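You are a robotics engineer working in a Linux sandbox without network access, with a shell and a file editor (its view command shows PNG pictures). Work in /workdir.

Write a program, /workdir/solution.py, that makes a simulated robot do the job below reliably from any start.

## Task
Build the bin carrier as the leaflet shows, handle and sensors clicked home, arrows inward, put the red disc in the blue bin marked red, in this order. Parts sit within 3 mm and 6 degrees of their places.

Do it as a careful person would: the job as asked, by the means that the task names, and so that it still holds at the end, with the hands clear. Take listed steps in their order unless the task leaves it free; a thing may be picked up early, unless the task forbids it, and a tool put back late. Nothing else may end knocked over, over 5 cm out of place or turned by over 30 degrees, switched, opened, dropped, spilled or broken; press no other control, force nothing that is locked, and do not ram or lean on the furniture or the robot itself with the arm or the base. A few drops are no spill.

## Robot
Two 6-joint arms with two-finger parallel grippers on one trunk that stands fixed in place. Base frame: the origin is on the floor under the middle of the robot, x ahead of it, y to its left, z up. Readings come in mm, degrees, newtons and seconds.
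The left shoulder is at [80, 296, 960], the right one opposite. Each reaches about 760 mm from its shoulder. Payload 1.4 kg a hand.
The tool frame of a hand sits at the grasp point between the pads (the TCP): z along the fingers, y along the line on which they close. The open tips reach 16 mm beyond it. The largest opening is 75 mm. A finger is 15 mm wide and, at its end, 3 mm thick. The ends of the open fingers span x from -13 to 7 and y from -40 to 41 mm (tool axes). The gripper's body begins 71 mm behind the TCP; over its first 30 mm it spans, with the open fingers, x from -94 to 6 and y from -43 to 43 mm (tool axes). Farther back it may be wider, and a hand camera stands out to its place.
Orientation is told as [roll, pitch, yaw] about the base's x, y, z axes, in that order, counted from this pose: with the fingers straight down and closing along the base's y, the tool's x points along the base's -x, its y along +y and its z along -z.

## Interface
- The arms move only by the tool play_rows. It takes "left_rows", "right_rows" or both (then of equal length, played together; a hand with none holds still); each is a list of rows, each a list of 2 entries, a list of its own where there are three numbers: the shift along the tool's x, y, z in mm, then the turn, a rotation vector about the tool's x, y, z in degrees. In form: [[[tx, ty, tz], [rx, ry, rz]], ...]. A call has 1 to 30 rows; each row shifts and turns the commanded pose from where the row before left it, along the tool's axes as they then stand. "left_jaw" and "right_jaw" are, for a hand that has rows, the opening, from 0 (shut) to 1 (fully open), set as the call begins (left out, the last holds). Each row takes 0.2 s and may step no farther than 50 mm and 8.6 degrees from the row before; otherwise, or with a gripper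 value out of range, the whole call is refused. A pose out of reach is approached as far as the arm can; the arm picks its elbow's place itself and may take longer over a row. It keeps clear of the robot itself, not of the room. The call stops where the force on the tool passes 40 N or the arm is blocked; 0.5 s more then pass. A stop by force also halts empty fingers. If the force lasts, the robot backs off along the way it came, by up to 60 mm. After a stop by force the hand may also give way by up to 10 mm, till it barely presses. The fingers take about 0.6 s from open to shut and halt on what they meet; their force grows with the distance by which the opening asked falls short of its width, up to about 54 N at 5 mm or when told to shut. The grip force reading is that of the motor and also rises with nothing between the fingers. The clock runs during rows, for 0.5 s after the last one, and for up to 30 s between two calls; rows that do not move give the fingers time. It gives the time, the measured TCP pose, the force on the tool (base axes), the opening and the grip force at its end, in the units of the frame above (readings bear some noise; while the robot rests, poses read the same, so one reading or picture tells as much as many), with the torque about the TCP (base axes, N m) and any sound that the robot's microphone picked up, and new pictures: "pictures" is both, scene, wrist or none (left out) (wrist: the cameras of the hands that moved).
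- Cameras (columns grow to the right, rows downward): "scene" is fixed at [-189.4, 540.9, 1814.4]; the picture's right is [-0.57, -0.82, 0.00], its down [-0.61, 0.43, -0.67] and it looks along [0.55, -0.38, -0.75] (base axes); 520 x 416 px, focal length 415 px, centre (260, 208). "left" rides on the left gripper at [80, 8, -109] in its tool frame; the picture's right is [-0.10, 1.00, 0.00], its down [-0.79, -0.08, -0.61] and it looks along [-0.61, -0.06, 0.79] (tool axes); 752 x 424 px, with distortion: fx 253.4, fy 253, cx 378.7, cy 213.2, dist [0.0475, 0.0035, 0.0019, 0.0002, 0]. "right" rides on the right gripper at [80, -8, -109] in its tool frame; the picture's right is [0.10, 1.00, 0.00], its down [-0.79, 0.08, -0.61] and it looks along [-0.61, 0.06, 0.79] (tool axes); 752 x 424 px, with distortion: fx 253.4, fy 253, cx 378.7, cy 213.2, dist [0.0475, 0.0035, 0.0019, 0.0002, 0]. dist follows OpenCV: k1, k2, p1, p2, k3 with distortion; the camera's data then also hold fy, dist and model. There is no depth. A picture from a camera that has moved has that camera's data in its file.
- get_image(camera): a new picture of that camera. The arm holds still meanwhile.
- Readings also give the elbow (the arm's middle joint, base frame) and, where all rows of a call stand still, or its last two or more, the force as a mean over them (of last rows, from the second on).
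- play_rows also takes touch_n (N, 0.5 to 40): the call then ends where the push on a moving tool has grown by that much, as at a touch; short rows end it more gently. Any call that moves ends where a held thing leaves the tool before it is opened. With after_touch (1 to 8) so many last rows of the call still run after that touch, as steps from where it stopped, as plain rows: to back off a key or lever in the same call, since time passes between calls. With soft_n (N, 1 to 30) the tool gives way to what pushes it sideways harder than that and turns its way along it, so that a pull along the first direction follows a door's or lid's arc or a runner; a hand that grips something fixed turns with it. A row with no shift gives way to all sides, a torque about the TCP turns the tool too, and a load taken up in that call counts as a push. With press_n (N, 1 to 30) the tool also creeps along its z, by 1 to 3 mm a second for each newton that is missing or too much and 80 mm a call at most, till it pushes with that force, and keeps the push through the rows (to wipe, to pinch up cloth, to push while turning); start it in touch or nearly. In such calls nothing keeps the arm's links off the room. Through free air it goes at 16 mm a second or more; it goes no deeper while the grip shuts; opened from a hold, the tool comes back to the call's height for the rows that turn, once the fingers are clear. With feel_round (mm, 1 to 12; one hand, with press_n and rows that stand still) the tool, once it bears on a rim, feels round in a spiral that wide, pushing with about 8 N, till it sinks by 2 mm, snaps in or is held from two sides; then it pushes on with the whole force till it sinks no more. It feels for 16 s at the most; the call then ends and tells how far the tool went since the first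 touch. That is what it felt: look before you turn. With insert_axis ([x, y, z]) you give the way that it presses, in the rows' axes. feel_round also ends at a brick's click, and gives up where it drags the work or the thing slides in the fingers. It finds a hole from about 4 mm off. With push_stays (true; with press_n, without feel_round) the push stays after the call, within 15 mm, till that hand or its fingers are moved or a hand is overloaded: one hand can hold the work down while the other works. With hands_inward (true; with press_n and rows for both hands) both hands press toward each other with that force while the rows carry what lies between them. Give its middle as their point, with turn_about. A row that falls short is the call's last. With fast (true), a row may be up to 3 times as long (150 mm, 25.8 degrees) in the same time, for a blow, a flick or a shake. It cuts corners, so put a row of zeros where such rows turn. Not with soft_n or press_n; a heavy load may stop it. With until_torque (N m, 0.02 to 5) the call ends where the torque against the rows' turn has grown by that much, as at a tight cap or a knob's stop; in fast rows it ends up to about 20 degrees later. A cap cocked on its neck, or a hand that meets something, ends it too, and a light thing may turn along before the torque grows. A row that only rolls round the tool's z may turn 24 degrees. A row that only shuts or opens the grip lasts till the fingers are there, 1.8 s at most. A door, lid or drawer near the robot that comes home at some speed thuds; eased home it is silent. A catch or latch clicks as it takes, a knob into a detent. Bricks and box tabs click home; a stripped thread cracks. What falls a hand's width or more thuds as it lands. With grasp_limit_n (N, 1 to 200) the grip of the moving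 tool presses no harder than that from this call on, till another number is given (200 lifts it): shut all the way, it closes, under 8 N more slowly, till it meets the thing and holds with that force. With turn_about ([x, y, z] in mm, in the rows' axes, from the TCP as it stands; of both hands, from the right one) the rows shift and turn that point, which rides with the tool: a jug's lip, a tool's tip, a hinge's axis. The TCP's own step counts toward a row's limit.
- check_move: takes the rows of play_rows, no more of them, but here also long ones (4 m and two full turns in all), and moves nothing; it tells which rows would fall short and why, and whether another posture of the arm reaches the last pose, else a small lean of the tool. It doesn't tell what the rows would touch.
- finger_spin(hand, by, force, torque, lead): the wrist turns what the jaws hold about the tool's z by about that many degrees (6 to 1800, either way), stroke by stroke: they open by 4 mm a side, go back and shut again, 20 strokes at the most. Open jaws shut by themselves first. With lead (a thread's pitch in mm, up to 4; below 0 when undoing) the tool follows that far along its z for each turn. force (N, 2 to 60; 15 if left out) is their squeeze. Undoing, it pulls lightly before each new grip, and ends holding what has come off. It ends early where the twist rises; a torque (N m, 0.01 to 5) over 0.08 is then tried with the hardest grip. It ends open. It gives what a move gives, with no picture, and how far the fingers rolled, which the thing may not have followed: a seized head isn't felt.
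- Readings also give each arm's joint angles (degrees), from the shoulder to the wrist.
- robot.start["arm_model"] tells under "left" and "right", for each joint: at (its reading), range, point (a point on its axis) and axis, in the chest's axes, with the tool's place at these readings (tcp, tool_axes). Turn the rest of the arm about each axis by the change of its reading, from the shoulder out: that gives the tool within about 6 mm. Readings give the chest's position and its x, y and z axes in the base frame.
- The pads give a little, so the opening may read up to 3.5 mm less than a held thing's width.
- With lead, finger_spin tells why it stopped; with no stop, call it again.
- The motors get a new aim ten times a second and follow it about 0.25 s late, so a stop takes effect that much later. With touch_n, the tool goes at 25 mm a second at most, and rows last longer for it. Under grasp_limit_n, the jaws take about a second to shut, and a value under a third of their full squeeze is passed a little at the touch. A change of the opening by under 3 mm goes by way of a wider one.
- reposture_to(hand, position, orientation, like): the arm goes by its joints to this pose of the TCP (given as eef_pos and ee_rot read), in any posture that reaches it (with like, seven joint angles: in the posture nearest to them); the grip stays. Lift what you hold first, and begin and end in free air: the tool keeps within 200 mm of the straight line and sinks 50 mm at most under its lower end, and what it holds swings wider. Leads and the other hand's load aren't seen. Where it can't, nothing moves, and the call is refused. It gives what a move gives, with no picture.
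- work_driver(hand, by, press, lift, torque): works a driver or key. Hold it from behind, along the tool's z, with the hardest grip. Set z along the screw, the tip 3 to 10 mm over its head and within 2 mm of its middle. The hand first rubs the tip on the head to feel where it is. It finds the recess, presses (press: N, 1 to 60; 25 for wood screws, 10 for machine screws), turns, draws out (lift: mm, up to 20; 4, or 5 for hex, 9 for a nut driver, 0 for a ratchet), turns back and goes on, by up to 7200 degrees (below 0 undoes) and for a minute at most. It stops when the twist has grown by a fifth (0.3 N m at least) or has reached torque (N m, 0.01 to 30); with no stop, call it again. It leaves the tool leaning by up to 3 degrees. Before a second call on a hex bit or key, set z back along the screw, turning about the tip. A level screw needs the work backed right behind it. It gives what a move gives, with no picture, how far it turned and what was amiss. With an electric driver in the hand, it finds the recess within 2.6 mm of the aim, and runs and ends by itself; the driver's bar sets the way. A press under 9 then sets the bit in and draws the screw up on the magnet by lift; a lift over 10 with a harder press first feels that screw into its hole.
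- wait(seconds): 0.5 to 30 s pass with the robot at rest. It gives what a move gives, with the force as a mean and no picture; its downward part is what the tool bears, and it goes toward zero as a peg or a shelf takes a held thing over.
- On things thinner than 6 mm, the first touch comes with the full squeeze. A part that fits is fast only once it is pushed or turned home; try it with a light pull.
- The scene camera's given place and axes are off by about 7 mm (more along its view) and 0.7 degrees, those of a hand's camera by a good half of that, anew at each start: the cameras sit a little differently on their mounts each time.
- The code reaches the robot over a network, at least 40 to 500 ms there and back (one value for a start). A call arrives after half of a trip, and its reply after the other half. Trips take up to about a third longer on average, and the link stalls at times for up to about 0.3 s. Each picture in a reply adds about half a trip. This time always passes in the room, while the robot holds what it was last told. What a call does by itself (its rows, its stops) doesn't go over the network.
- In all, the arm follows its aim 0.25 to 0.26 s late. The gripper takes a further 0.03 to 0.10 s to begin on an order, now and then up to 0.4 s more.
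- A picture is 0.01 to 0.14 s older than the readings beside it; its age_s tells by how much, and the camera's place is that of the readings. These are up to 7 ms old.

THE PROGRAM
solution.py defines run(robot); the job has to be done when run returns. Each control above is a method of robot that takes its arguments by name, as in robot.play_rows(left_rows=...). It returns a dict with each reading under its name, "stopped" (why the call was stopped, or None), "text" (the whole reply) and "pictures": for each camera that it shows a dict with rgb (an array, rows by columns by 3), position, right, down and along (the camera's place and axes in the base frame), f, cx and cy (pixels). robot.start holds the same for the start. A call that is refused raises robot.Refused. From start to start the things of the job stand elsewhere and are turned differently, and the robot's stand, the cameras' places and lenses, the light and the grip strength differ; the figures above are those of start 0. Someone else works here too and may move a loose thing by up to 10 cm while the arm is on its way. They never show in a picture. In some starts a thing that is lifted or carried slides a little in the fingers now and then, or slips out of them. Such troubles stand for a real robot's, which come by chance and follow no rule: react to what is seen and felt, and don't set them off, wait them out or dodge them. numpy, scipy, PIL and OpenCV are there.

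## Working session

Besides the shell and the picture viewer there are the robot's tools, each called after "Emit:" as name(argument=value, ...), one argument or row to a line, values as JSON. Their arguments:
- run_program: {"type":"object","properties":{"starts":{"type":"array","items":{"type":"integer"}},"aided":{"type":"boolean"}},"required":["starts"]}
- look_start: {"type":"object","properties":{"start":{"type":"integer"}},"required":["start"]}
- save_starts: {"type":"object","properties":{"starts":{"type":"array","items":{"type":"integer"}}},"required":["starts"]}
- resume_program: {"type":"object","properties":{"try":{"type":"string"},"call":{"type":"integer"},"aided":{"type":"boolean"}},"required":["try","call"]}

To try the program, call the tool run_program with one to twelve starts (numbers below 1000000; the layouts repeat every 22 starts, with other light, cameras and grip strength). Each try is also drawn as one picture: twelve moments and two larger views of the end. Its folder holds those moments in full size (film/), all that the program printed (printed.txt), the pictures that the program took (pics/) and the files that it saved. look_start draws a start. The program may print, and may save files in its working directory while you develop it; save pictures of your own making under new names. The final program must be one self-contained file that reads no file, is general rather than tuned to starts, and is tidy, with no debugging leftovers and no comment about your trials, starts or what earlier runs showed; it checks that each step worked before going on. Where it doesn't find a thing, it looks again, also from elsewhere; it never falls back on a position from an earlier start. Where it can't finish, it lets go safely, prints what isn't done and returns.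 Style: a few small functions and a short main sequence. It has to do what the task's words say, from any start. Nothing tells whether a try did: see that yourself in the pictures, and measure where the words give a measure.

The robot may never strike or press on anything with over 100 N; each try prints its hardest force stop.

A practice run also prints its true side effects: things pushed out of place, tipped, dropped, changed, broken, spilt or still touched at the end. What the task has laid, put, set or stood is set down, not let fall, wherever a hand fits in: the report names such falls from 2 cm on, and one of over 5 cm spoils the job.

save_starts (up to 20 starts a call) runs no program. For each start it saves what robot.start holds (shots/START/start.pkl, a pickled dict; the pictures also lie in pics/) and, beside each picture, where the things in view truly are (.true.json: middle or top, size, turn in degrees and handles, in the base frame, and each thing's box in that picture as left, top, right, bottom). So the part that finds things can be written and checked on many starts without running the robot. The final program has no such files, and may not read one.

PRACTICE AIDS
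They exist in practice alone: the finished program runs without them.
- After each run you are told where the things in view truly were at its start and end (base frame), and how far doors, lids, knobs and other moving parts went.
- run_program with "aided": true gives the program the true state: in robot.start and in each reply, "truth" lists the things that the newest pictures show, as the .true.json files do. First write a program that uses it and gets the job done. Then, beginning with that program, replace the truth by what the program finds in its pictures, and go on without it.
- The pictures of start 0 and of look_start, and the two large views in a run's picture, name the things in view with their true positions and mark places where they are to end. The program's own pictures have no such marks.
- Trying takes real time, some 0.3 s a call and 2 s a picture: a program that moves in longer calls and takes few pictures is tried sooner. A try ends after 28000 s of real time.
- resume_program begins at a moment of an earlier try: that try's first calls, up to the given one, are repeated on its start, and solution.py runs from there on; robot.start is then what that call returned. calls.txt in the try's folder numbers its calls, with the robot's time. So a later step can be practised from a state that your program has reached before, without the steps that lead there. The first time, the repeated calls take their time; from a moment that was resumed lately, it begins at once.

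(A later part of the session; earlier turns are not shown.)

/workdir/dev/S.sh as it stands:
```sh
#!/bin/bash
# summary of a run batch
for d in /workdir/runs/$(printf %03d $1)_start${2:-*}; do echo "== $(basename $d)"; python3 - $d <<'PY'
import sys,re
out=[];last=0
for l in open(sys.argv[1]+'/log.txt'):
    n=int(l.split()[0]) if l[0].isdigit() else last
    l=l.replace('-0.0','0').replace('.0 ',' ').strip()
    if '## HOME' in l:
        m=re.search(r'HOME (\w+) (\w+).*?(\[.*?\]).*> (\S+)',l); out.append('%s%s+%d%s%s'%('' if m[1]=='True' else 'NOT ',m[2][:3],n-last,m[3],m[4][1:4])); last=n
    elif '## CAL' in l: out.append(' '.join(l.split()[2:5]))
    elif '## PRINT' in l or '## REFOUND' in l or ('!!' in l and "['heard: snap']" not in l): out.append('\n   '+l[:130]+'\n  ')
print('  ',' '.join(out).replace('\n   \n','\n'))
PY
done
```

Emit:
run_program(
  starts=[2,13,3,4,5,7],
  aided=true,
)

```text
start 2: the program ran to its end; ended at 1401 s after 809 calls; force stops 0; side effects: none; picture: runs/016_start2/film.png
truly, at the start (base frame, mm): carrier plate middle [538.0, -13.0, 876.0], turned -94.0 degrees; bin guide middle [415.0, -278.0, 866.0], turned -93.0 degrees; bin guide middle [413.0, -329.0, 866.0], turned -93.0 degrees; bin guide middle [410.0, -381.0, 866.0], turned -93.0 degrees; bin guide middle [408.0, -433.0, 866.0], turned -93.0 degrees; splash shield middle [557.0, 440.0, 906.0], turned -84.0 degrees; carrier bin middle [426.0, 564.0, 895.0], turned -84.0 degrees; carrier bin middle [440.0, 427.0, 895.0], turned -84.0 degrees; carrier bin middle [454.0, 291.0, 895.0], turned -84.0 degrees; bin sensor middle [359.0, -488.0, 865.0], turned -93.0 degrees; bin sensor middle [405.0, -490.0, 865.0], turned -93.0 degrees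; bin sensor middle [451.0, -493.0, 865.0], turned -93.0 degrees; pull handle middle [399.0, -610.0, 876.0], turned -3.0 degrees; red disc middle [402.0, -554.0, 890.0], turned 87.0 degrees; blue bin marked red top [434.0, 564.0, 859.0], turned -84.0 degrees; guide parts tray middle [407.0, -442.0, 869.0], turned -93.0 degrees
truly, at the end (base frame, mm): carrier plate middle [398.0, -15.0, 876.0], turned -90.0 degrees; bin guide middle [408.0, 171.0, 872.0], turned -90.0 degrees; bin guide middle [408.0, 47.0, 872.0], turned -89.0 degrees; bin guide middle [408.0, -77.0, 872.0], turned -89.0 degrees; bin guide middle [409.0, -201.0, 872.0], turned -90.0 degrees; splash shield middle [486.0, -15.0, 912.0], turned 90.0 degrees; carrier bin middle [408.0, 110.0, 901.0], turned -90.0 degrees; carrier bin middle [410.0, -14.0, 901.0], turned -89.0 degrees; carrier bin middle [411.0, -139.0, 901.0], turned -89.0 degrees; bin sensor middle [330.0, 109.0, 871.0], turned -90.0 degrees; bin sensor middle [331.0, -15.0, 871.0], turned -89.0 degrees; bin sensor middle [331.0, -139.0, 871.0], turned -89.0 degrees; pull handle middle [307.0, -15.0, 882.0], turned 90.0 degrees; red disc middle [406.0, 116.0, 867.0], turned -178.0 degrees; blue bin marked red top [415.0, 110.0, 865.0], turned -90.0 degrees; guide parts tray middle [407.0, -442.0, 869.0], turned -93.0 degrees
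Stopped: the white bin could not be put in its place. Not done: white bin, red bin

start 13: the program ran to its end; ended at 1008 s after 624 calls; force stops 0; side effects: none; picture: runs/016_start13/film.png
truly, at the start (base frame, mm): carrier plate middle [451.0, -17.0, 876.0], turned -86.0 degrees; bin guide middle [416.0, -281.0, 866.0], turned -91.0 degrees; bin guide middle [415.0, -333.0, 866.0], turned -91.0 degrees; bin guide middle [414.0, -385.0, 866.0], turned -91.0 degrees; bin guide middle [413.0, -437.0, 866.0], turned -91.0 degrees; splash shield middle [567.0, 441.0, 906.0], turned -82.0 degrees; carrier bin middle [432.0, 561.0, 895.0], turned -82.0 degrees; carrier bin middle [451.0, 425.0, 895.0], turned -82.0 degrees; carrier bin middle [470.0, 290.0, 895.0], turned -82.0 degrees; bin sensor middle [366.0, -493.0, 865.0], turned -91.0 degrees; bin sensor middle [412.0, -494.0, 865.0], turned -91.0 degrees; bin sensor middle [458.0, -495.0, 865.0], turned -91.0 degrees; pull handle middle [409.0, -614.0, 876.0], turned -1.0 degrees; red disc middle [410.0, -558.0, 890.0], turned 89.0 degrees; blue bin marked red top [440.0, 562.0, 859.0], turned -82.0 degrees; guide parts tray middle [413.0, -446.0, 869.0], turned -91.0 degrees
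truly, at the end (base frame, mm): carrier plate middle [402.0, -17.0, 876.0], turned -90.0 degrees; bin guide middle [413.0, 170.0, 872.0], turned -90.0 degrees; bin guide middle [412.0, -79.0, 872.0], turned -90.0 degrees; bin guide middle [411.0, -203.0, 872.0], turned -90.0 degrees; splash shield middle [490.0, -18.0, 912.0], turned 90.0 degrees; carrier bin middle [416.0, 108.0, 901.0], turned -90.0 degrees; carrier bin middle [413.0, -17.0, 901.0], turned -90.0 degrees; carrier bin middle [413.0, -141.0, 901.0], turned -90.0 degrees; bin sensor middle [336.0, 108.0, 871.0], turned -90.0 degrees; bin sensor middle [335.0, -16.0, 871.0], turned -90.0 degrees; bin sensor middle [334.0, -140.0, 872.0], turned -90.0 degrees; pull handle middle [311.0, -16.0, 882.0], turned 90.0 degrees; guide parts tray middle [413.0, -445.0, 869.0], turned -91.0 degrees; bin kit tray middle [452.0, 429.0, 866.0], turned -82.0 degrees; carrier leaflet middle [611.0, -497.0, 983.0], turned -91.0 degrees; top machine drawer middle [429.0, -545.0, 692.0], slid to 0.0 (shut 0.0, open 360.0)
truly, parts that move: second cupboard door turns from 0 (shut) to 110 (open) degrees: 0 at the start, 0 to 0 on the way, 0 at the end; top machine drawer slides from 0 (shut) to 360 (open) mm: 0 at the start, 0 to 0 on the way, 0 at the end

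start 3: the program ran to its end; ended at 755 s after 508 calls; force stops 0; side effects: none; picture: runs/016_start3/film.png
truly, at the start (base frame, mm): carrier plate middle [483.0, -11.0, 876.0], turned -97.0 degrees; bin guide middle [385.0, -274.0, 866.0], turned -89.0 degrees; bin guide middle [386.0, -326.0, 866.0], turned -89.0 degrees; bin guide middle [387.0, -378.0, 866.0], turned -89.0 degrees; bin guide middle [387.0, -430.0, 866.0], turned -89.0 degrees; splash shield middle [557.0, 435.0, 906.0], turned -89.0 degrees; carrier bin middle [438.0, 571.0, 895.0], turned -89.0 degrees; carrier bin middle [439.0, 434.0, 895.0], turned -89.0 degrees; carrier bin middle [440.0, 297.0, 895.0], turned -89.0 degrees; bin sensor middle [342.0, -487.0, 865.0], turned -89.0 degrees; bin sensor middle [388.0, -487.0, 865.0], turned -89.0 degrees; bin sensor middle [434.0, -486.0, 865.0], turned -89.0 degrees; pull handle middle [390.0, -607.0, 876.0], turned 1.0 degrees; red disc middle [389.0, -551.0, 890.0], turned 91.0 degrees; blue bin marked red top [445.0, 571.0, 859.0], turned -89.0 degrees; guide parts tray middle [387.0, -439.0, 869.0], turned -89.0 degrees
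truly, at the end (base frame, mm): carrier plate middle [387.0, -12.0, 876.0], turned -89.0 degrees; bin guide middle [395.0, 174.0, 872.0], turned -89.0 degrees; bin guide middle [396.0, 49.0, 872.0], turned -89.0 degrees; bin guide middle [398.0, -75.0, 872.0], turned -89.0 degrees; bin guide middle [399.0, -199.0, 872.0], turned -89.0 degrees; splash shield middle [475.0, -12.0, 912.0], turned 91.0 degrees; carrier bin middle [398.0, 110.0, 901.0], turned -89.0 degrees; carrier bin middle [398.0, -13.0, 901.0], turned -90.0 degrees; carrier bin middle [399.0, -136.0, 901.0], turned -90.0 degrees; bin sensor middle [320.0, -13.0, 871.0], turned -90.0 degrees; bin sensor middle [318.0, 111.0, 871.0], turned -89.0 degrees; bin sensor middle [321.0, -137.0, 871.0], turned -90.0 degrees; pull handle middle [296.0, -13.0, 882.0], turned 91.0 degrees; red disc middle [394.0, 113.0, 867.0], turned -161.0 degrees; blue bin marked red top [406.0, 110.0, 865.0], turned -89.0 degrees; guide parts tray middle [387.0, -439.0, 869.0], turned -89.0 degrees
Trying again: the sensor is not where it was

start 4: the program ran to its end; ended at 950 s after 580 calls; force stops 0; side effects: none; picture: runs/016_start4/film.png
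truly, at the start (base frame, mm): carrier plate middle [523.0, -13.0, 876.0], turned -86.0 degrees; bin guide middle [389.0, -282.0, 866.0], turned -91.0 degrees; bin guide middle [388.0, -334.0, 866.0], turned -91.0 degrees; bin guide middle [387.0, -386.0, 866.0], turned -91.0 degrees; bin guide middle [386.0, -438.0, 866.0], turned -91.0 degrees; splash shield middle [567.0, 441.0, 906.0], turned -85.0 degrees; carrier bin middle [437.0, 567.0, 895.0], turned -85.0 degrees; carrier bin middle [450.0, 430.0, 895.0], turned -85.0 degrees; carrier bin middle [462.0, 294.0, 895.0], turned -85.0 degrees; bin sensor middle [340.0, -495.0, 865.0], turned -91.0 degrees; bin sensor middle [386.0, -495.0, 865.0], turned -91.0 degrees; bin sensor middle [432.0, -496.0, 865.0], turned -91.0 degrees; pull handle middle [384.0, -615.0, 876.0], turned -1.0 degrees; red disc middle [385.0, -559.0, 890.0], turned 89.0 degrees; blue bin marked red top [445.0, 567.0, 859.0], turned -85.0 degrees; guide parts tray middle [386.0, -447.0, 869.0], turned -91.0 degrees
truly, at the end (base frame, mm): carrier plate middle [391.0, -14.0, 876.0], turned -90.0 degrees; bin guide middle [400.0, 172.0, 872.0], turned -90.0 degrees; bin guide middle [401.0, 47.0, 872.0], turned -90.0 degrees; bin guide middle [401.0, -77.0, 872.0], turned -90.0 degrees; bin guide middle [402.0, -201.0, 872.0], turned -90.0 degrees; splash shield middle [479.0, -14.0, 912.0], turned 90.0 degrees; carrier bin middle [402.0, 108.0, 901.0], turned -90.0 degrees; carrier bin middle [403.0, -15.0, 901.0], turned -90.0 degrees; carrier bin middle [402.0, -138.0, 901.0], turned -90.0 degrees; bin sensor middle [324.0, -15.0, 871.0], turned -89.0 degrees; bin sensor middle [324.0, 109.0, 871.0], turned -90.0 degrees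; bin sensor middle [325.0, -139.0, 871.0], turned -89.0 degrees; pull handle middle [300.0, -15.0, 882.0], turned 90.0 degrees; red disc middle [393.0, 108.0, 867.0], turned 174.0 degrees; blue bin marked red top [409.0, 108.0, 865.0], turned -90.0 degrees; guide parts tray middle [386.0, -447.0, 869.0], turned -91.0 degrees

start 5: the program ran to its end; ended at 1021 s after 670 calls; force stops 0; side effects: none; picture: runs/016_start5/film.png
truly, at the start (base frame, mm): carrier plate middle [491.0, -26.0, 876.0], turned -90.0 degrees; bin guide middle [397.0, -301.0, 866.0], turned -89.0 degrees; bin guide middle [398.0, -353.0, 866.0], turned -89.0 degrees; bin guide middle [398.0, -405.0, 866.0], turned -89.0 degrees; bin guide middle [399.0, -457.0, 866.0], turned -89.0 degrees; splash shield middle [547.0, 434.0, 906.0], turned -92.0 degrees; carrier bin middle [434.0, 575.0, 895.0], turned -92.0 degrees; carrier bin middle [430.0, 438.0, 895.0], turned -92.0 degrees; carrier bin middle [425.0, 301.0, 895.0], turned -92.0 degrees; bin sensor middle [354.0, -514.0, 865.0], turned -89.0 degrees; bin sensor middle [400.0, -514.0, 865.0], turned -89.0 degrees; bin sensor middle [446.0, -513.0, 865.0], turned -89.0 degrees; pull handle middle [402.0, -634.0, 876.0], turned 1.0 degrees; red disc middle [401.0, -578.0, 890.0], turned 91.0 degrees; guide parts tray middle [399.0, -466.0, 869.0], turned -89.0 degrees; bin kit tray middle [460.0, 437.0, 866.0], turned -92.0 degrees
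truly, at the end (base frame, mm): carrier plate middle [391.0, -19.0, 876.0], turned -90.0 degrees; bin guide middle [400.0, 168.0, 872.0], turned -90.0 degrees; bin guide middle [401.0, 43.0, 872.0], turned -90.0 degrees; bin guide middle [401.0, -81.0, 872.0], turned -90.0 degrees; bin guide middle [402.0, -205.0, 872.0], turned -90.0 degrees; splash shield middle [479.0, -18.0, 912.0], turned 90.0 degrees; carrier bin middle [403.0, 104.0, 901.0], turned -90.0 degrees; carrier bin middle [402.0, -19.0, 901.0], turned -89.0 degrees; carrier bin middle [403.0, -143.0, 901.0], turned -90.0 degrees; bin sensor middle [324.0, -19.0, 871.0], turned -90.0 degrees; bin sensor middle [324.0, 105.0, 871.0], turned -90.0 degrees; bin sensor middle [325.0, -143.0, 871.0], turned -89.0 degrees; pull handle middle [300.0, -19.0, 882.0], turned 90.0 degrees; red disc middle [397.0, 109.0, 867.0], turned -151.0 degrees; blue bin marked red top [410.0, 104.0, 865.0], turned -90.0 degrees; guide parts tray middle [399.0, -466.0, 869.0], turned -89.0 degrees
truly, parts that move: second cupboard door turns from 0 (shut) to 110 (open) degrees: 0 at the start, 0 to 0 on the way, 0 at the end; top machine drawer slides from 0 (shut) to 360 (open) mm: 0 at the start, 0 to 0 on the way, 0 at the end

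start 7: the program ran to its end; ended at 266 s after 176 calls; force stops 0; side effects: none; picture: runs/016_start7/film.png
truly, at the start (base frame, mm): carrier plate middle [535.0, -16.0, 876.0], turned -92.0 degrees; bin guide middle [413.0, -283.0, 866.0], turned -96.0 degrees; bin guide middle [408.0, -335.0, 866.0], turned -96.0 degrees; bin guide middle [403.0, -386.0, 866.0], turned -96.0 degrees; bin guide middle [398.0, -438.0, 866.0], turned -96.0 degrees; splash shield middle [562.0, 436.0, 906.0], turned -90.0 degrees; carrier bin middle [444.0, 574.0, 895.0], turned -90.0 degrees; carrier bin middle [444.0, 437.0, 895.0], turned -90.0 degrees; carrier bin middle [443.0, 300.0, 895.0], turned -90.0 degrees; bin sensor middle [347.0, -490.0, 865.0], turned -96.0 degrees; bin sensor middle [393.0, -495.0, 865.0], turned -96.0 degrees; bin sensor middle [438.0, -499.0, 865.0], turned -96.0 degrees; pull handle middle [381.0, -614.0, 876.0], turned -6.0 degrees; red disc middle [386.0, -559.0, 890.0], turned 84.0 degrees; blue bin marked red top [452.0, 574.0, 859.0], turned -90.0 degrees; guide parts tray middle [397.0, -447.0, 869.0], turned -96.0 degrees
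truly, at the end (base frame, mm): carrier plate middle [405.0, -15.0, 876.0], turned -89.0 degrees; bin guide middle [412.0, 171.0, 872.0], turned -89.0 degrees; bin guide middle [408.0, -335.0, 866.0], turned -96.0 degrees; bin guide middle [403.0, -386.0, 866.0], turned -96.0 degrees; bin guide middle [415.0, 47.0, 872.0], turned -89.0 degrees; splash shield middle [562.0, 436.0, 906.0], turned -90.0 degrees; carrier bin middle [444.0, 574.0, 895.0], turned -90.0 degrees; carrier bin middle [444.0, 437.0, 895.0], turned -90.0 degrees; carrier bin middle [443.0, 300.0, 895.0], turned -90.0 degrees; bin sensor middle [347.0, -490.0, 865.0], turned -96.0 degrees; bin sensor middle [393.0, -495.0, 865.0], turned -96.0 degrees; bin sensor middle [438.0, -499.0, 865.0], turned -96.0 degrees; pull handle middle [381.0, -614.0, 876.0], turned -6.0 degrees; red disc middle [386.0, -559.0, 890.0], turned 84.0 degrees; blue bin marked red top [452.0, 574.0, 859.0], turned -90.0 degrees; guide parts tray middle [397.0, -447.0, 869.0], turned -96.0 degrees
Trying again: stopped in row 1 (left hand): the held thing left the tool; the commanded pose is now the measured one
Stopped: not found: guide. Not done: guide, guide, guide, shield, sensor, sensor, sensor, handle, green bin, white bin, red bin, disc, green bin, white bin, red bin
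```

```bash
cd /workdir && wc -l src/* && dev/S.sh 16
```

```text
   80 src/10_base.py
  105 src/20_shape.py
   67 src/30_models.py
   63 src/35_parts.py
  138 src/40_vision.py
   43 src/45_search.py
   39 src/50_kin.py
  124 src/60_arm.py
  101 src/70_bench.py
  127 src/72_find.py
  299 src/80_work.py
 1186 total
== 016_start13
   CAL 5 54 gui+98[0.1 0.3 0.1].84 gui+22[-0.1 -0.2 -0.2].73 gui+22[0.4 -0.2 -0.4].97 gui+24[0.3 -0.7 -0.1].96 
   226 ## REFOUND shield <484.2 -15.1 862 0 0 179.8> 0.84/74
   shi+60[-1 0.2 0.2].84 sen+37[0 0.4 -0.2].99 sen+32[-0.2 0 -0.1].99 sen+26[0.1 -0.1 -0.2].99 han+25[-0.2 0.1 -0.1].96 gre+26[0.1 1 0.2].92 whi+27[0.2 -0.7 0.1].78 red+28[-0.1 -0.9 1.1].71 
   456 ## REFOUND disc <412.4 107.6 869.6 -5 -4.8 -48.0> 0.69/57
   dis+29[4.5 -6.2 -4.0].69 NOT gre+2[-1.3 0.6 3.0].93 gre+31[0 -0.1 0.1].83 NOT whi+2[0 -0.3 2.8].88 NOT whi+30[2.1 -0.6 1.3].73 NOT whi+33[2.1 -0.3 1.3].78 whi+33[1.3 -0.8 1.2].81 NOT red+2[1 -1.2 2.6].89 red+34[1.6 0.9 0.5].90
== 016_start2
   CAL 5.9 48 gui+110[0.3 0.3 0].89 gui+23[0.1 -0.2 -0.1].65 gui+23[0.1 0 -0.3].97 gui+24[0.1 -0.2 0.1].85 
   239 ## REFOUND shield <485.8 -16.4 862 0 0 -179.2> 0.78/72
   shi+59[-0.2 0.2 0.1].78 sen+30[0.1 0.6 -0.1].99 sen+26[0.1 0.2 -0.2].99 sen+27[0.1 -0.1 -0.2].99 han+26[0.4 0.3 -0.2].97 gre+26[-0.2 1.2 0].90 whi+26[-1 -0.6 0.9].93 red+29[0.4 1 1.1].79 
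   458 ## REFOUND disc <407 115.2 866.9 3.8 0.8 83.5> 0.98/68
   dis+29[-3.2 2.9 -6.5].98 NOT gre+3[-1 2.1 3.1].75 gre+33[1.7 -0.2 1.0].70 NOT whi+2[-0.4 0.1 3.2].76 NOT whi+31[2.2 -0.3 2.0].65 NOT whi+32[1.9 -0.7 2.1].69 
   590 ## REFOUND white bin <408.8 -15.6 862.2 -0.1 -0.7 -0.2> 0.99/164
   NOT whi+31[0.1 0.7 4.3].99 NOT whi+31[1.7 0.5 1.8].63 NOT whi+32[0.7 0.7 2.1].67 NOT whi+31[1.2 1 2.0].64 NOT whi+32[2.2 -0.4 2.2].69 NOT whi+29[2.7 1.6 1.8].61 NOT whi+33[2.5 0 2.2].70 
   808 ## PRINT Stopped: the white bin could not be put in its place. Not done: white bin, red bin
  
== 016_start3
   CAL 7.1 54 gui+107[-0.4 0.2 0.1].93 gui+23[-0.1 0.1 -0.1].99 gui+21[-0.1 -0.1 -0.3].97 gui+22[0 -0.4 -0.2].98 
   237 ## REFOUND shield <485.5 -7.3 862 0.1 0 -178.6> 0.75/48
   shi+64[0.9 -0.4 -0.1].75 sen+24[-0.1 0.1 0].99 
   264 ## PRINT Trying again: the sensor is not where it was
   269 ## REFOUND sensor <422.2 -452.9 852.8 -0.2 -0.3 -23.0> 0.92/100
   sen+30[-0.3 0.1 -0.1].99 sen+22[0 -0.1 -0.1].99 han+23[0.1 0 -0.2].98 gre+31[1.3 -0.3 0.6].88 whi+27[1 -1.7 0.8].79 red+30[0 -0.7 0.4].77 
   450 ## REFOUND disc <402.2 117.6 867 -4.4 0.2 -89.8> 0.99/68
   dis+26[-3.2 -3.2 -7.6].99 NOT gre+3[1.1 0.1 2.2].73 gre+26[0.3 -0.5 1.2].69 NOT whi+2[1.4 -1.2 3.0].69 whi+24[0 -0.6 1.1].70 red+2[1.6 -0.7 0.9].84
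== 016_start4
   CAL 3.9 48 gui+111[-0.3 0.5 -0.1].94 gui+23[-0.5 -0.1 -0.2].84 gui+23[-0.1 -0.3 -0.4].96 gui+23[-0.2 0 -0.3].93 
   243 ## REFOUND shield <487.1 -17.5 862 0.1 0 -179.4> 0.79/61
   shi+63[0.3 0.4 0].79 sen+24[-0.2 0.3 -0.1].99 sen+24[-0.1 0 -0.1].99 sen+22[0.2 -0.1 -0.2].99 han+26[0.1 0 -0.2].96 gre+29[1.4 -0.4 -0.1].91 whi+30[-1.4 -0.5 0.8].92 NOT red+34[1.6 -0.3 1.6].74 red+29[1 -0.8 0.6].89 
   486 ## REFOUND disc <401.8 106.3 866.1 -2.9 0.4 -90.0> 0.98/68
   dis+25[-7.7 -5.4 -7.1].98 NOT gre+3[0.6 0.7 3.0].71 gre+28[0.3 0.1 0.9].71 NOT whi+2[-0.7 -0.7 2.8].75 whi+29[1.1 -0.1 1.9].74 NOT red+2[0.2 -1 2.6].90 red+29[0.2 -0.7 0.6].90
== 016_start5
   CAL 5.9 54 gui+103[0.3 0.3 -0.1].94 gui+23[-0.2 -0.3 -0.1].97 gui+21[0 -0.3 -0.3].96 gui+25[-0.4 -0.3 -0.2].97 
   228 ## REFOUND shield <484.3 -18.5 861.9 0.1 0 -179.3> 0.78/48
   shi+56[0 0.4 -0.1].78 sen+29[0.3 0.4 -0.2].99 sen+25[-0.1 0.1 -0.2].99 sen+28[0.1 -0.1 -0.2].99 han+23[-0.1 0.2 -0.3].98 gre+30[-0.2 -1.5 0.0].91 whi+25[-1.1 0.5 0.6].88 NOT red+32[2.2 -1.4 0.6].72 NOT red+33[1.6 1.5 0.3].90 red+35[1.4 1 0.3].90 
   513 ## REFOUND disc <401.1 111.3 865.9 -0.6 3.5 -0.7> 0.98/68
   dis+25[-5.1 1.2 -7.9].98 NOT gre+3[-0.8 -0.6 3.1].80 NOT gre+33[2.1 0.3 1.0].69 gre+30[0.5 -0.3 0.7].69 NOT whi+2[-1 -0.1 2.8].77 NOT whi+30[1.5 -0.3 2.1].74 whi+30[0 0.5 2.0].70 NOT red+2[0.7 0.2 2.3].85 red+26[1.3 -1 0.5].90
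== 016_start7
   CAL 7.9 48 
   104 !! stopped in row 1 (left hand): the held thing left the tool; the commanded pose is now the measured one ['stopped in row 1 (
   104 ## PRINT Trying again: stopped in row 1 (left hand): the held thing left the tool; the commanded pose is now the measured one
   110 ## REFOUND guide <407.3 -22.8 861.3 0.1 0.8 -1.7> 0.72/145
   gui+131[-0.1 0.6 0].70 
   175 ## PRINT Stopped: not found: guide. Not done: guide, guide, guide, shield, sensor, sensor, sensor, handle, green bin, white bi
  
```

```bash
cd /workdir && cat src/80_work.py
```

```text
# ---------------------------------------------------------------- choosing grips

Move = collections.namedtuple("Move", "ease arm part grip source place")


def ease(bench, arm, part, grip, pose):
    """How well a hand gets at a part at a pose (below 0: not at all), and that pose turned to suit the hand."""
    best = -np.inf, pose
    for twin in sorted((pose @ frame(yaw=turn) for turn in part.twins), key=lambda twin: -twin[0, 0]):
        hand = twin @ grip.pose
        score = min(arm.margin(hand), arm.margin(raised(hand, 30)), 12) / 4
        if score > best[0]:
            score = min(score, clearance([hand_body(grip.width + 12).at(hand)], bench.resting(but=part)))
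            best = max(best, (score, twin), key=lambda option: option[0])
    return best


def best_move(bench, part, source, place):
    """The easiest way to take a part from a pose to a place of the plate in one grip."""
    moves, goal = [], bench.plate.pose @ place
    for arm, grip in itertools.product(bench.arms, part.grips):
        (there, start), (here, end) = (ease(bench, arm, part, grip, pose) for pose in (source, goal))
        moves.append(Move(min(there, here), arm, part, grip, start, inv(bench.plate.pose) @ end))
    return max(moves, key=lambda move: move.ease)


def plan(bench, kind, seat):
    """The next move toward a seat: straight there, or else to a free spot of the plate for a new grip."""
    parts = bench.all(kind)
    part = parts[0]
    if kind is SHIELD:
        return Move(0, bench.left, part, part.grips[0], part.pose, seat)
    on_plate = abs(part.centre()[1] - bench.plate.centre()[1]) < 210
    best = max((best_move(bench, one, one.pose, seat) for one in parts[:1 if on_plate else None]),
               key=lambda move: move.ease)
    for yaw, y in itertools.product((0, 45, -45, 90, -90), (0, -124, 124)):
        spot = frame(GUIDE_X, y, yaw=yaw)
        if best.ease < 1 and clearance([part.at(bench.plate.pose @ spot)], bench.resting(but=part)) > 5:
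            first = best_move(bench, part, part.pose, spot)
            second = best_move(bench, part, bench.plate.pose @ spot, seat)
            best = max(best, first._replace(ease=min(first.ease, second.ease) - 1), key=lambda move: move.ease)
    if best.ease < -3:
        raise Trouble("no way to get at the " + kind.name)
    return best


# ---------------------------------------------------------------- taking and letting go

def pinch(bench, arm, part, grip):
    """Looks at a part from just above, and closes the fingers on it."""
    arm.jaw(grip.width + part.opening)
    bench.travel(arm, arm.reaching(raised(part.pose @ grip.pose, part.hover)))
    bench.look(arm)
    if part.sign and part.doubt is RESTING and not part.is_sure():
        raise Trouble(f"the {part.name} is not where it was")
    arm.settle(arm.reaching(raised(part.pose @ grip.pose, part.hover - 10)), 2.5)
    arm.settle(arm.reaching(part.pose @ grip.pose))
    arm.jaw(0)
    if abs(arm.width - grip.width) > 3 or arm.is_empty():
        raise Trouble(f"the fingers missed the {part.name}")


def pick(bench, arm, part, grip):
    """Grips a part, lifts it and looks how it sits in the fingers."""
    pinch(bench, arm, part, grip)
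    bench.look(arm)
    arm.hold(part, inv(part.pose) @ arm.pose)
    arm.taken = arm.pose
    if part.name == SHIELD.name:
        lift_shield(bench, arm)
    else:
        arm.move(raised(arm.pose, 25), 15)
        bench.look(arm)


def release(arm):
    """Eases off, opens the fingers and lifts them clear."""
    hover, arm.held = (arm.held or Part).hover, None
    arm.move(arm.pose)
    arm.jaw(min(arm.width + 12, 75))
    arm.move(arm.reaching(raised(arm.pose, hover)), 15)


def free_hands(bench):
    """Sets whatever is held down where it was taken from, and lets go."""
    for arm in bench.arms:
        if arm.held and not arm.is_empty():
            bench.travel(arm, arm.reaching(raised(arm.taken, 50)))
            arm.move(arm.taken, 8)
        if arm.held or arm.pose[2, 3] < DECK + 100:
            release(arm)


# ---------------------------------------------------------------- seating parts

def dab(arm, goal, sunk=-np.inf):
    """Sets the held part down lightly, again and again, till it lands right on a pose or sinks below it."""
    part, aim = arm.held, raised(goal, -5)
    for count, gain in enumerate((.7, .6, .5, .4, .4, .4, .4, 0)):
        arm.play([arm.aim_for(raised(aim, 9) @ arm.grip), arm.aim_for(aim @ arm.grip, (0, 0, -1))], 4)
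        misses = part.offsets(goal)
        if misses[:, 2].max() < sunk or norm(misses[:, :2], axis=1).max() < part.play * (1 + count / 6):
            break
        aim = nudged(aim, -gain * misses.mean(0) * (1, 1, 0), gain * gap(part.pose, goal)[1])
    return aim


def engage(arm, goal):
    """Lands the held part on its pins or guides at a pose, and presses; tells whether it went in."""
    part, aim = arm.held, dab(arm, goal, -3)
    for force in (15, 25) if part.snaps else [3]:
        arm.move(aim @ arm.grip, 8, (0, 0, -force))
        if "snap" in arm.heard:
            return True
    return not part.snaps and part.offsets(goal)[:, 2].max() < -3.5


def lower(bench, arm, seat):
    """Lets the engaged part down on its seat; tells whether it got there."""
    part = arm.held
    if part.entry > 15:
        arm.settle(raised(bench.plate.pose @ seat, part.entry - 12) @ arm.grip)
        bench.look(arm)
    goal = bench.plate.pose @ seat
    aim = dab(arm, goal)
    if part.offsets(goal)[:, 2].max() > 2:
        arm.move(aim @ arm.grip, 8, (0, 0, -6))
    return part.offsets(goal)[:, 2].mean() < 3


def insert(bench, arm, seat, look):
    """Brings the held part home on its seat, trying a little to each side if it doesn't go in."""
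    part, arm.heard = arm.held, ""
    bench.travel(arm, arm.reaching(raised(bench.plate.pose @ seat, part.entry + 15), arm.grip))
    for dx, dy in [(0, 0), (0, 0), (0, 1), (0, -1), (1, 0), (-1, 0), (1, 2), (-1, -2), (-1, 2), (1, -2), (2, 0), (-2, 0)]:
        arm.move(raised(bench.plate.pose @ seat, part.entry + 8) @ arm.grip, 15)
        look(arm)
        goal, step = bench.plate.pose @ seat, 0.5 + 0.8 * part.play
        if part.snaps and part.offsets(goal)[:, 2].max() < 2:
            return
        if engage(arm, nudged(goal, (dx * step, dy * step, part.entry))) and (part.snaps or lower(bench, arm, seat)):
            return
    raise Trouble(f"the {part.name} does not go in")


def lay(bench, arm, place):
    """Sets the held part down where nothing has to fit."""
    bench.travel(arm, raised(bench.plate.pose @ place, arm.held.hover) @ arm.grip)
    bench.look(arm)
    for height, within in [(arm.held.hover / 2, 2.5), (0, 1.8)]:
        arm.settle(raised(bench.plate.pose @ place, height) @ arm.grip, within)


# ---------------------------------------------------------------- the shield

def squared(grip):
    """A grip on the shield as the pads force it: flat between them."""
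    lean = np.degrees(np.arctan2(-grip[1, 2], -grip[2, 2]))
    return tool(0, grip[1, 3], grip[2, 3], lean, -90)


def lift_shield(bench, arm):
    """Draws the shield straight up out of its holders, first easing their tray within reach."""
    stand = arm.held.pose
    arm.hold(arm.held, squared(arm.grip))
    ways = (way for way in range(35) if arm.margin(nudged(stand, (-way, 0, 14), (0, -1.5, 0)) @ arm.grip) > 0)
    way = next(ways, 35)
    for kind in BINS.values():
        for part in bench.all(kind):
            part.pose = nudged(part.pose, (-way, 0, 0))
    for height, tries in [(0, 6), (0, 2), (8, 2), (16, 2), (24, 2), (32, 2), (45, 2), (100, 2)]:
        arm.settle(arm.reaching(nudged(stand, (-way, 0, height)), arm.grip), 3, tries)
        bench.look(arm)
    if stand[0, 0] > 0:
        bench.travel(arm, arm.reaching(frame(430, 330, 965), arm.grip))


def watch_shield(bench, arm):
    """The holding hand sees the shield edge on, so the other hand looks how it sits in the fingers."""
    shield, watcher, trials = arm.held, bench.other(arm), []
    watcher.jaw(0)
    bench.travel(watcher, bench.plate.pose @ tool(-20, -120, 170, 45, 25))
    bench.look(arm)
    view = bench.look(watcher)
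    for turn, drop in SLIDES:
        for aside in (0, -8, 8, -16, 16):
            pose = nudged(arm.pose @ frame(pitch=turn / 2) @ inv(arm.grip), (0, aside, -drop))
            trials.append(shield.at(pose, (2, 6, 6, 3, .5, .3)))
            fit([view], trials[-1:], bench.resting() + arm.bodies(arm.pose)[:1])
        best = max(trials, key=Body.score)
        if best.support > 0.7:
            break
    if best.support > 0.4:
        arm.hold(shield, squared(inv(best.pose) @ arm.pose))


# ---------------------------------------------------------------- the plate

def slide_plate(bench, holds, goal):
    """Slides the plate to a pose with both hands; `holds` are their poses on it."""
    plate, force = bench.plate, 6.0
    for _ in range(40):
        spots = np.array([[hold[:2, 3], arm.pose[:2, 3]] for arm, hold in holds.items()])
        (own, true), middle = spots[1] - spots[0], spots.mean(0)
        yaw = np.degrees(np.arctan2(*true[::-1]) - np.arctan2(*own[::-1]))
        before, plate.pose = plate.pose, frame(*middle[1], DECK, yaw=yaw) @ frame(*-middle[0])
        ways = {arm: gap(plate.pose @ hold, goal @ hold)[0] for arm, hold in holds.items()}
        longest = max(map(norm, ways.values()))
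        if longest < 6:
            return
        force = np.clip(force + 0.12 * (10 - norm(gap(before, plate.pose)[0])), 3, 18)
        ahead = line(plate.pose, goal, 20)[0]
        play_together({arm: arm.aim_for(ahead @ hold, force * ways[arm] / longest) for arm, hold in holds.items()})


def draw_plate(bench):
    """Draws the plate near by two of its pins, so that both arms reach all over it."""
    holds = {arm: tool(GUIDE_X - 39, -186 * arm.sign, 20, 18) for arm in bench.arms}
    for attempt in range(4):
        try:
            for arm, hold in holds.items():
                pinch(bench, arm, bench.plate, Grip(hold, 6))
            slide_plate(bench, holds, frame(388, np.clip(bench.plate.pose[1, 3], -20, -8), DECK))
            for arm in bench.arms:
                release(arm)
                bench.look(arm)
            if bench.plate.is_sure() and bench.plate.pose[0, 3] < 408:
                return
        except Trouble as trouble:
            print("Trying again:", trouble)
        free_hands(bench)
        find_again(bench, bench.plate, attempt)
    raise Trouble("the plate could not be drawn near")


# ---------------------------------------------------------------- the job

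def carry(bench, move, seat):
    """Takes a part to its seat, or to a spot on the way there, and lets go."""
    _, arm, part, grip, part.pose, place = move
    bench.park(bench.other(arm))
    pick(bench, arm, part, grip)
    if part.entry and np.allclose(place[:3, 3], seat[:3, 3], atol=1):
        insert(bench, arm, place, bench.look if part.sign else functools.partial(watch_shield, bench))
    else:
        lay(bench, arm, place)
    release(arm)
    part.pose, part.doubt = bench.plate.pose @ place, RESTING


def is_home(bench, kind, seat):
    """Looks whether a part of a kind sits on a seat."""
    goal, part = bench.plate.pose @ seat, bench.all(kind)[0]
    if norm(gap(part.pose, goal)[0]) > 50:
        return False
    overlook = bench.plate.pose @ tool(min(seat[0, 3], GUIDE_X), seat[1, 3], 115, 10)
    arm = min(bench.arms, key=lambda arm: norm(gap(arm.pose, goal)[0]))
    bench.park(bench.other(arm))
    bench.travel(arm, arm.reaching(overlook))
    bench.look(arm)
    if not part.is_sure():
        find_again(bench, part)
    part = bench.all(kind)[0]
    twins = (bench.plate.pose @ seat @ frame(yaw=turn) for turn in kind.twins)
    return any(norm(gap(part.pose, twin)[0]) < kind.slack and norm(gap(part.pose, twin)[1]) < 2 * kind.slack
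               for twin in twins)


def install(bench, kind, seat):
    """Carries a part of a kind to a seat till it is seen to sit there."""
    for attempt in range(10):
        if is_home(bench, kind, seat):
            return kind.loose or bench.mount(bench.all(kind)[0])
        move = plan(bench, kind, seat)
        try:
            carry(bench, move, seat)
        except Trouble as trouble:
            print("Trying again:", trouble)
            free_hands(bench)
            find_again(bench, move.part, attempt)
    raise Trouble(f"the {kind.name} could not be put in its place")


def run(robot):
    bench, steps = Bench(robot), STEPS + BIN_STEPS
    try:
        take_stock(bench)
        draw_plate(bench)
        while steps:
            install(bench, *steps[0])
            steps.pop(0)
    except (Trouble, robot.Refused) as trouble:
        print(f"Stopped: {trouble}. Not done:", ", ".join(kind.name for kind, _ in steps))
    with contextlib.suppress(Trouble, robot.Refused):
        free_hands(bench)
        for arm in bench.arms:
            bench.park(arm)
```

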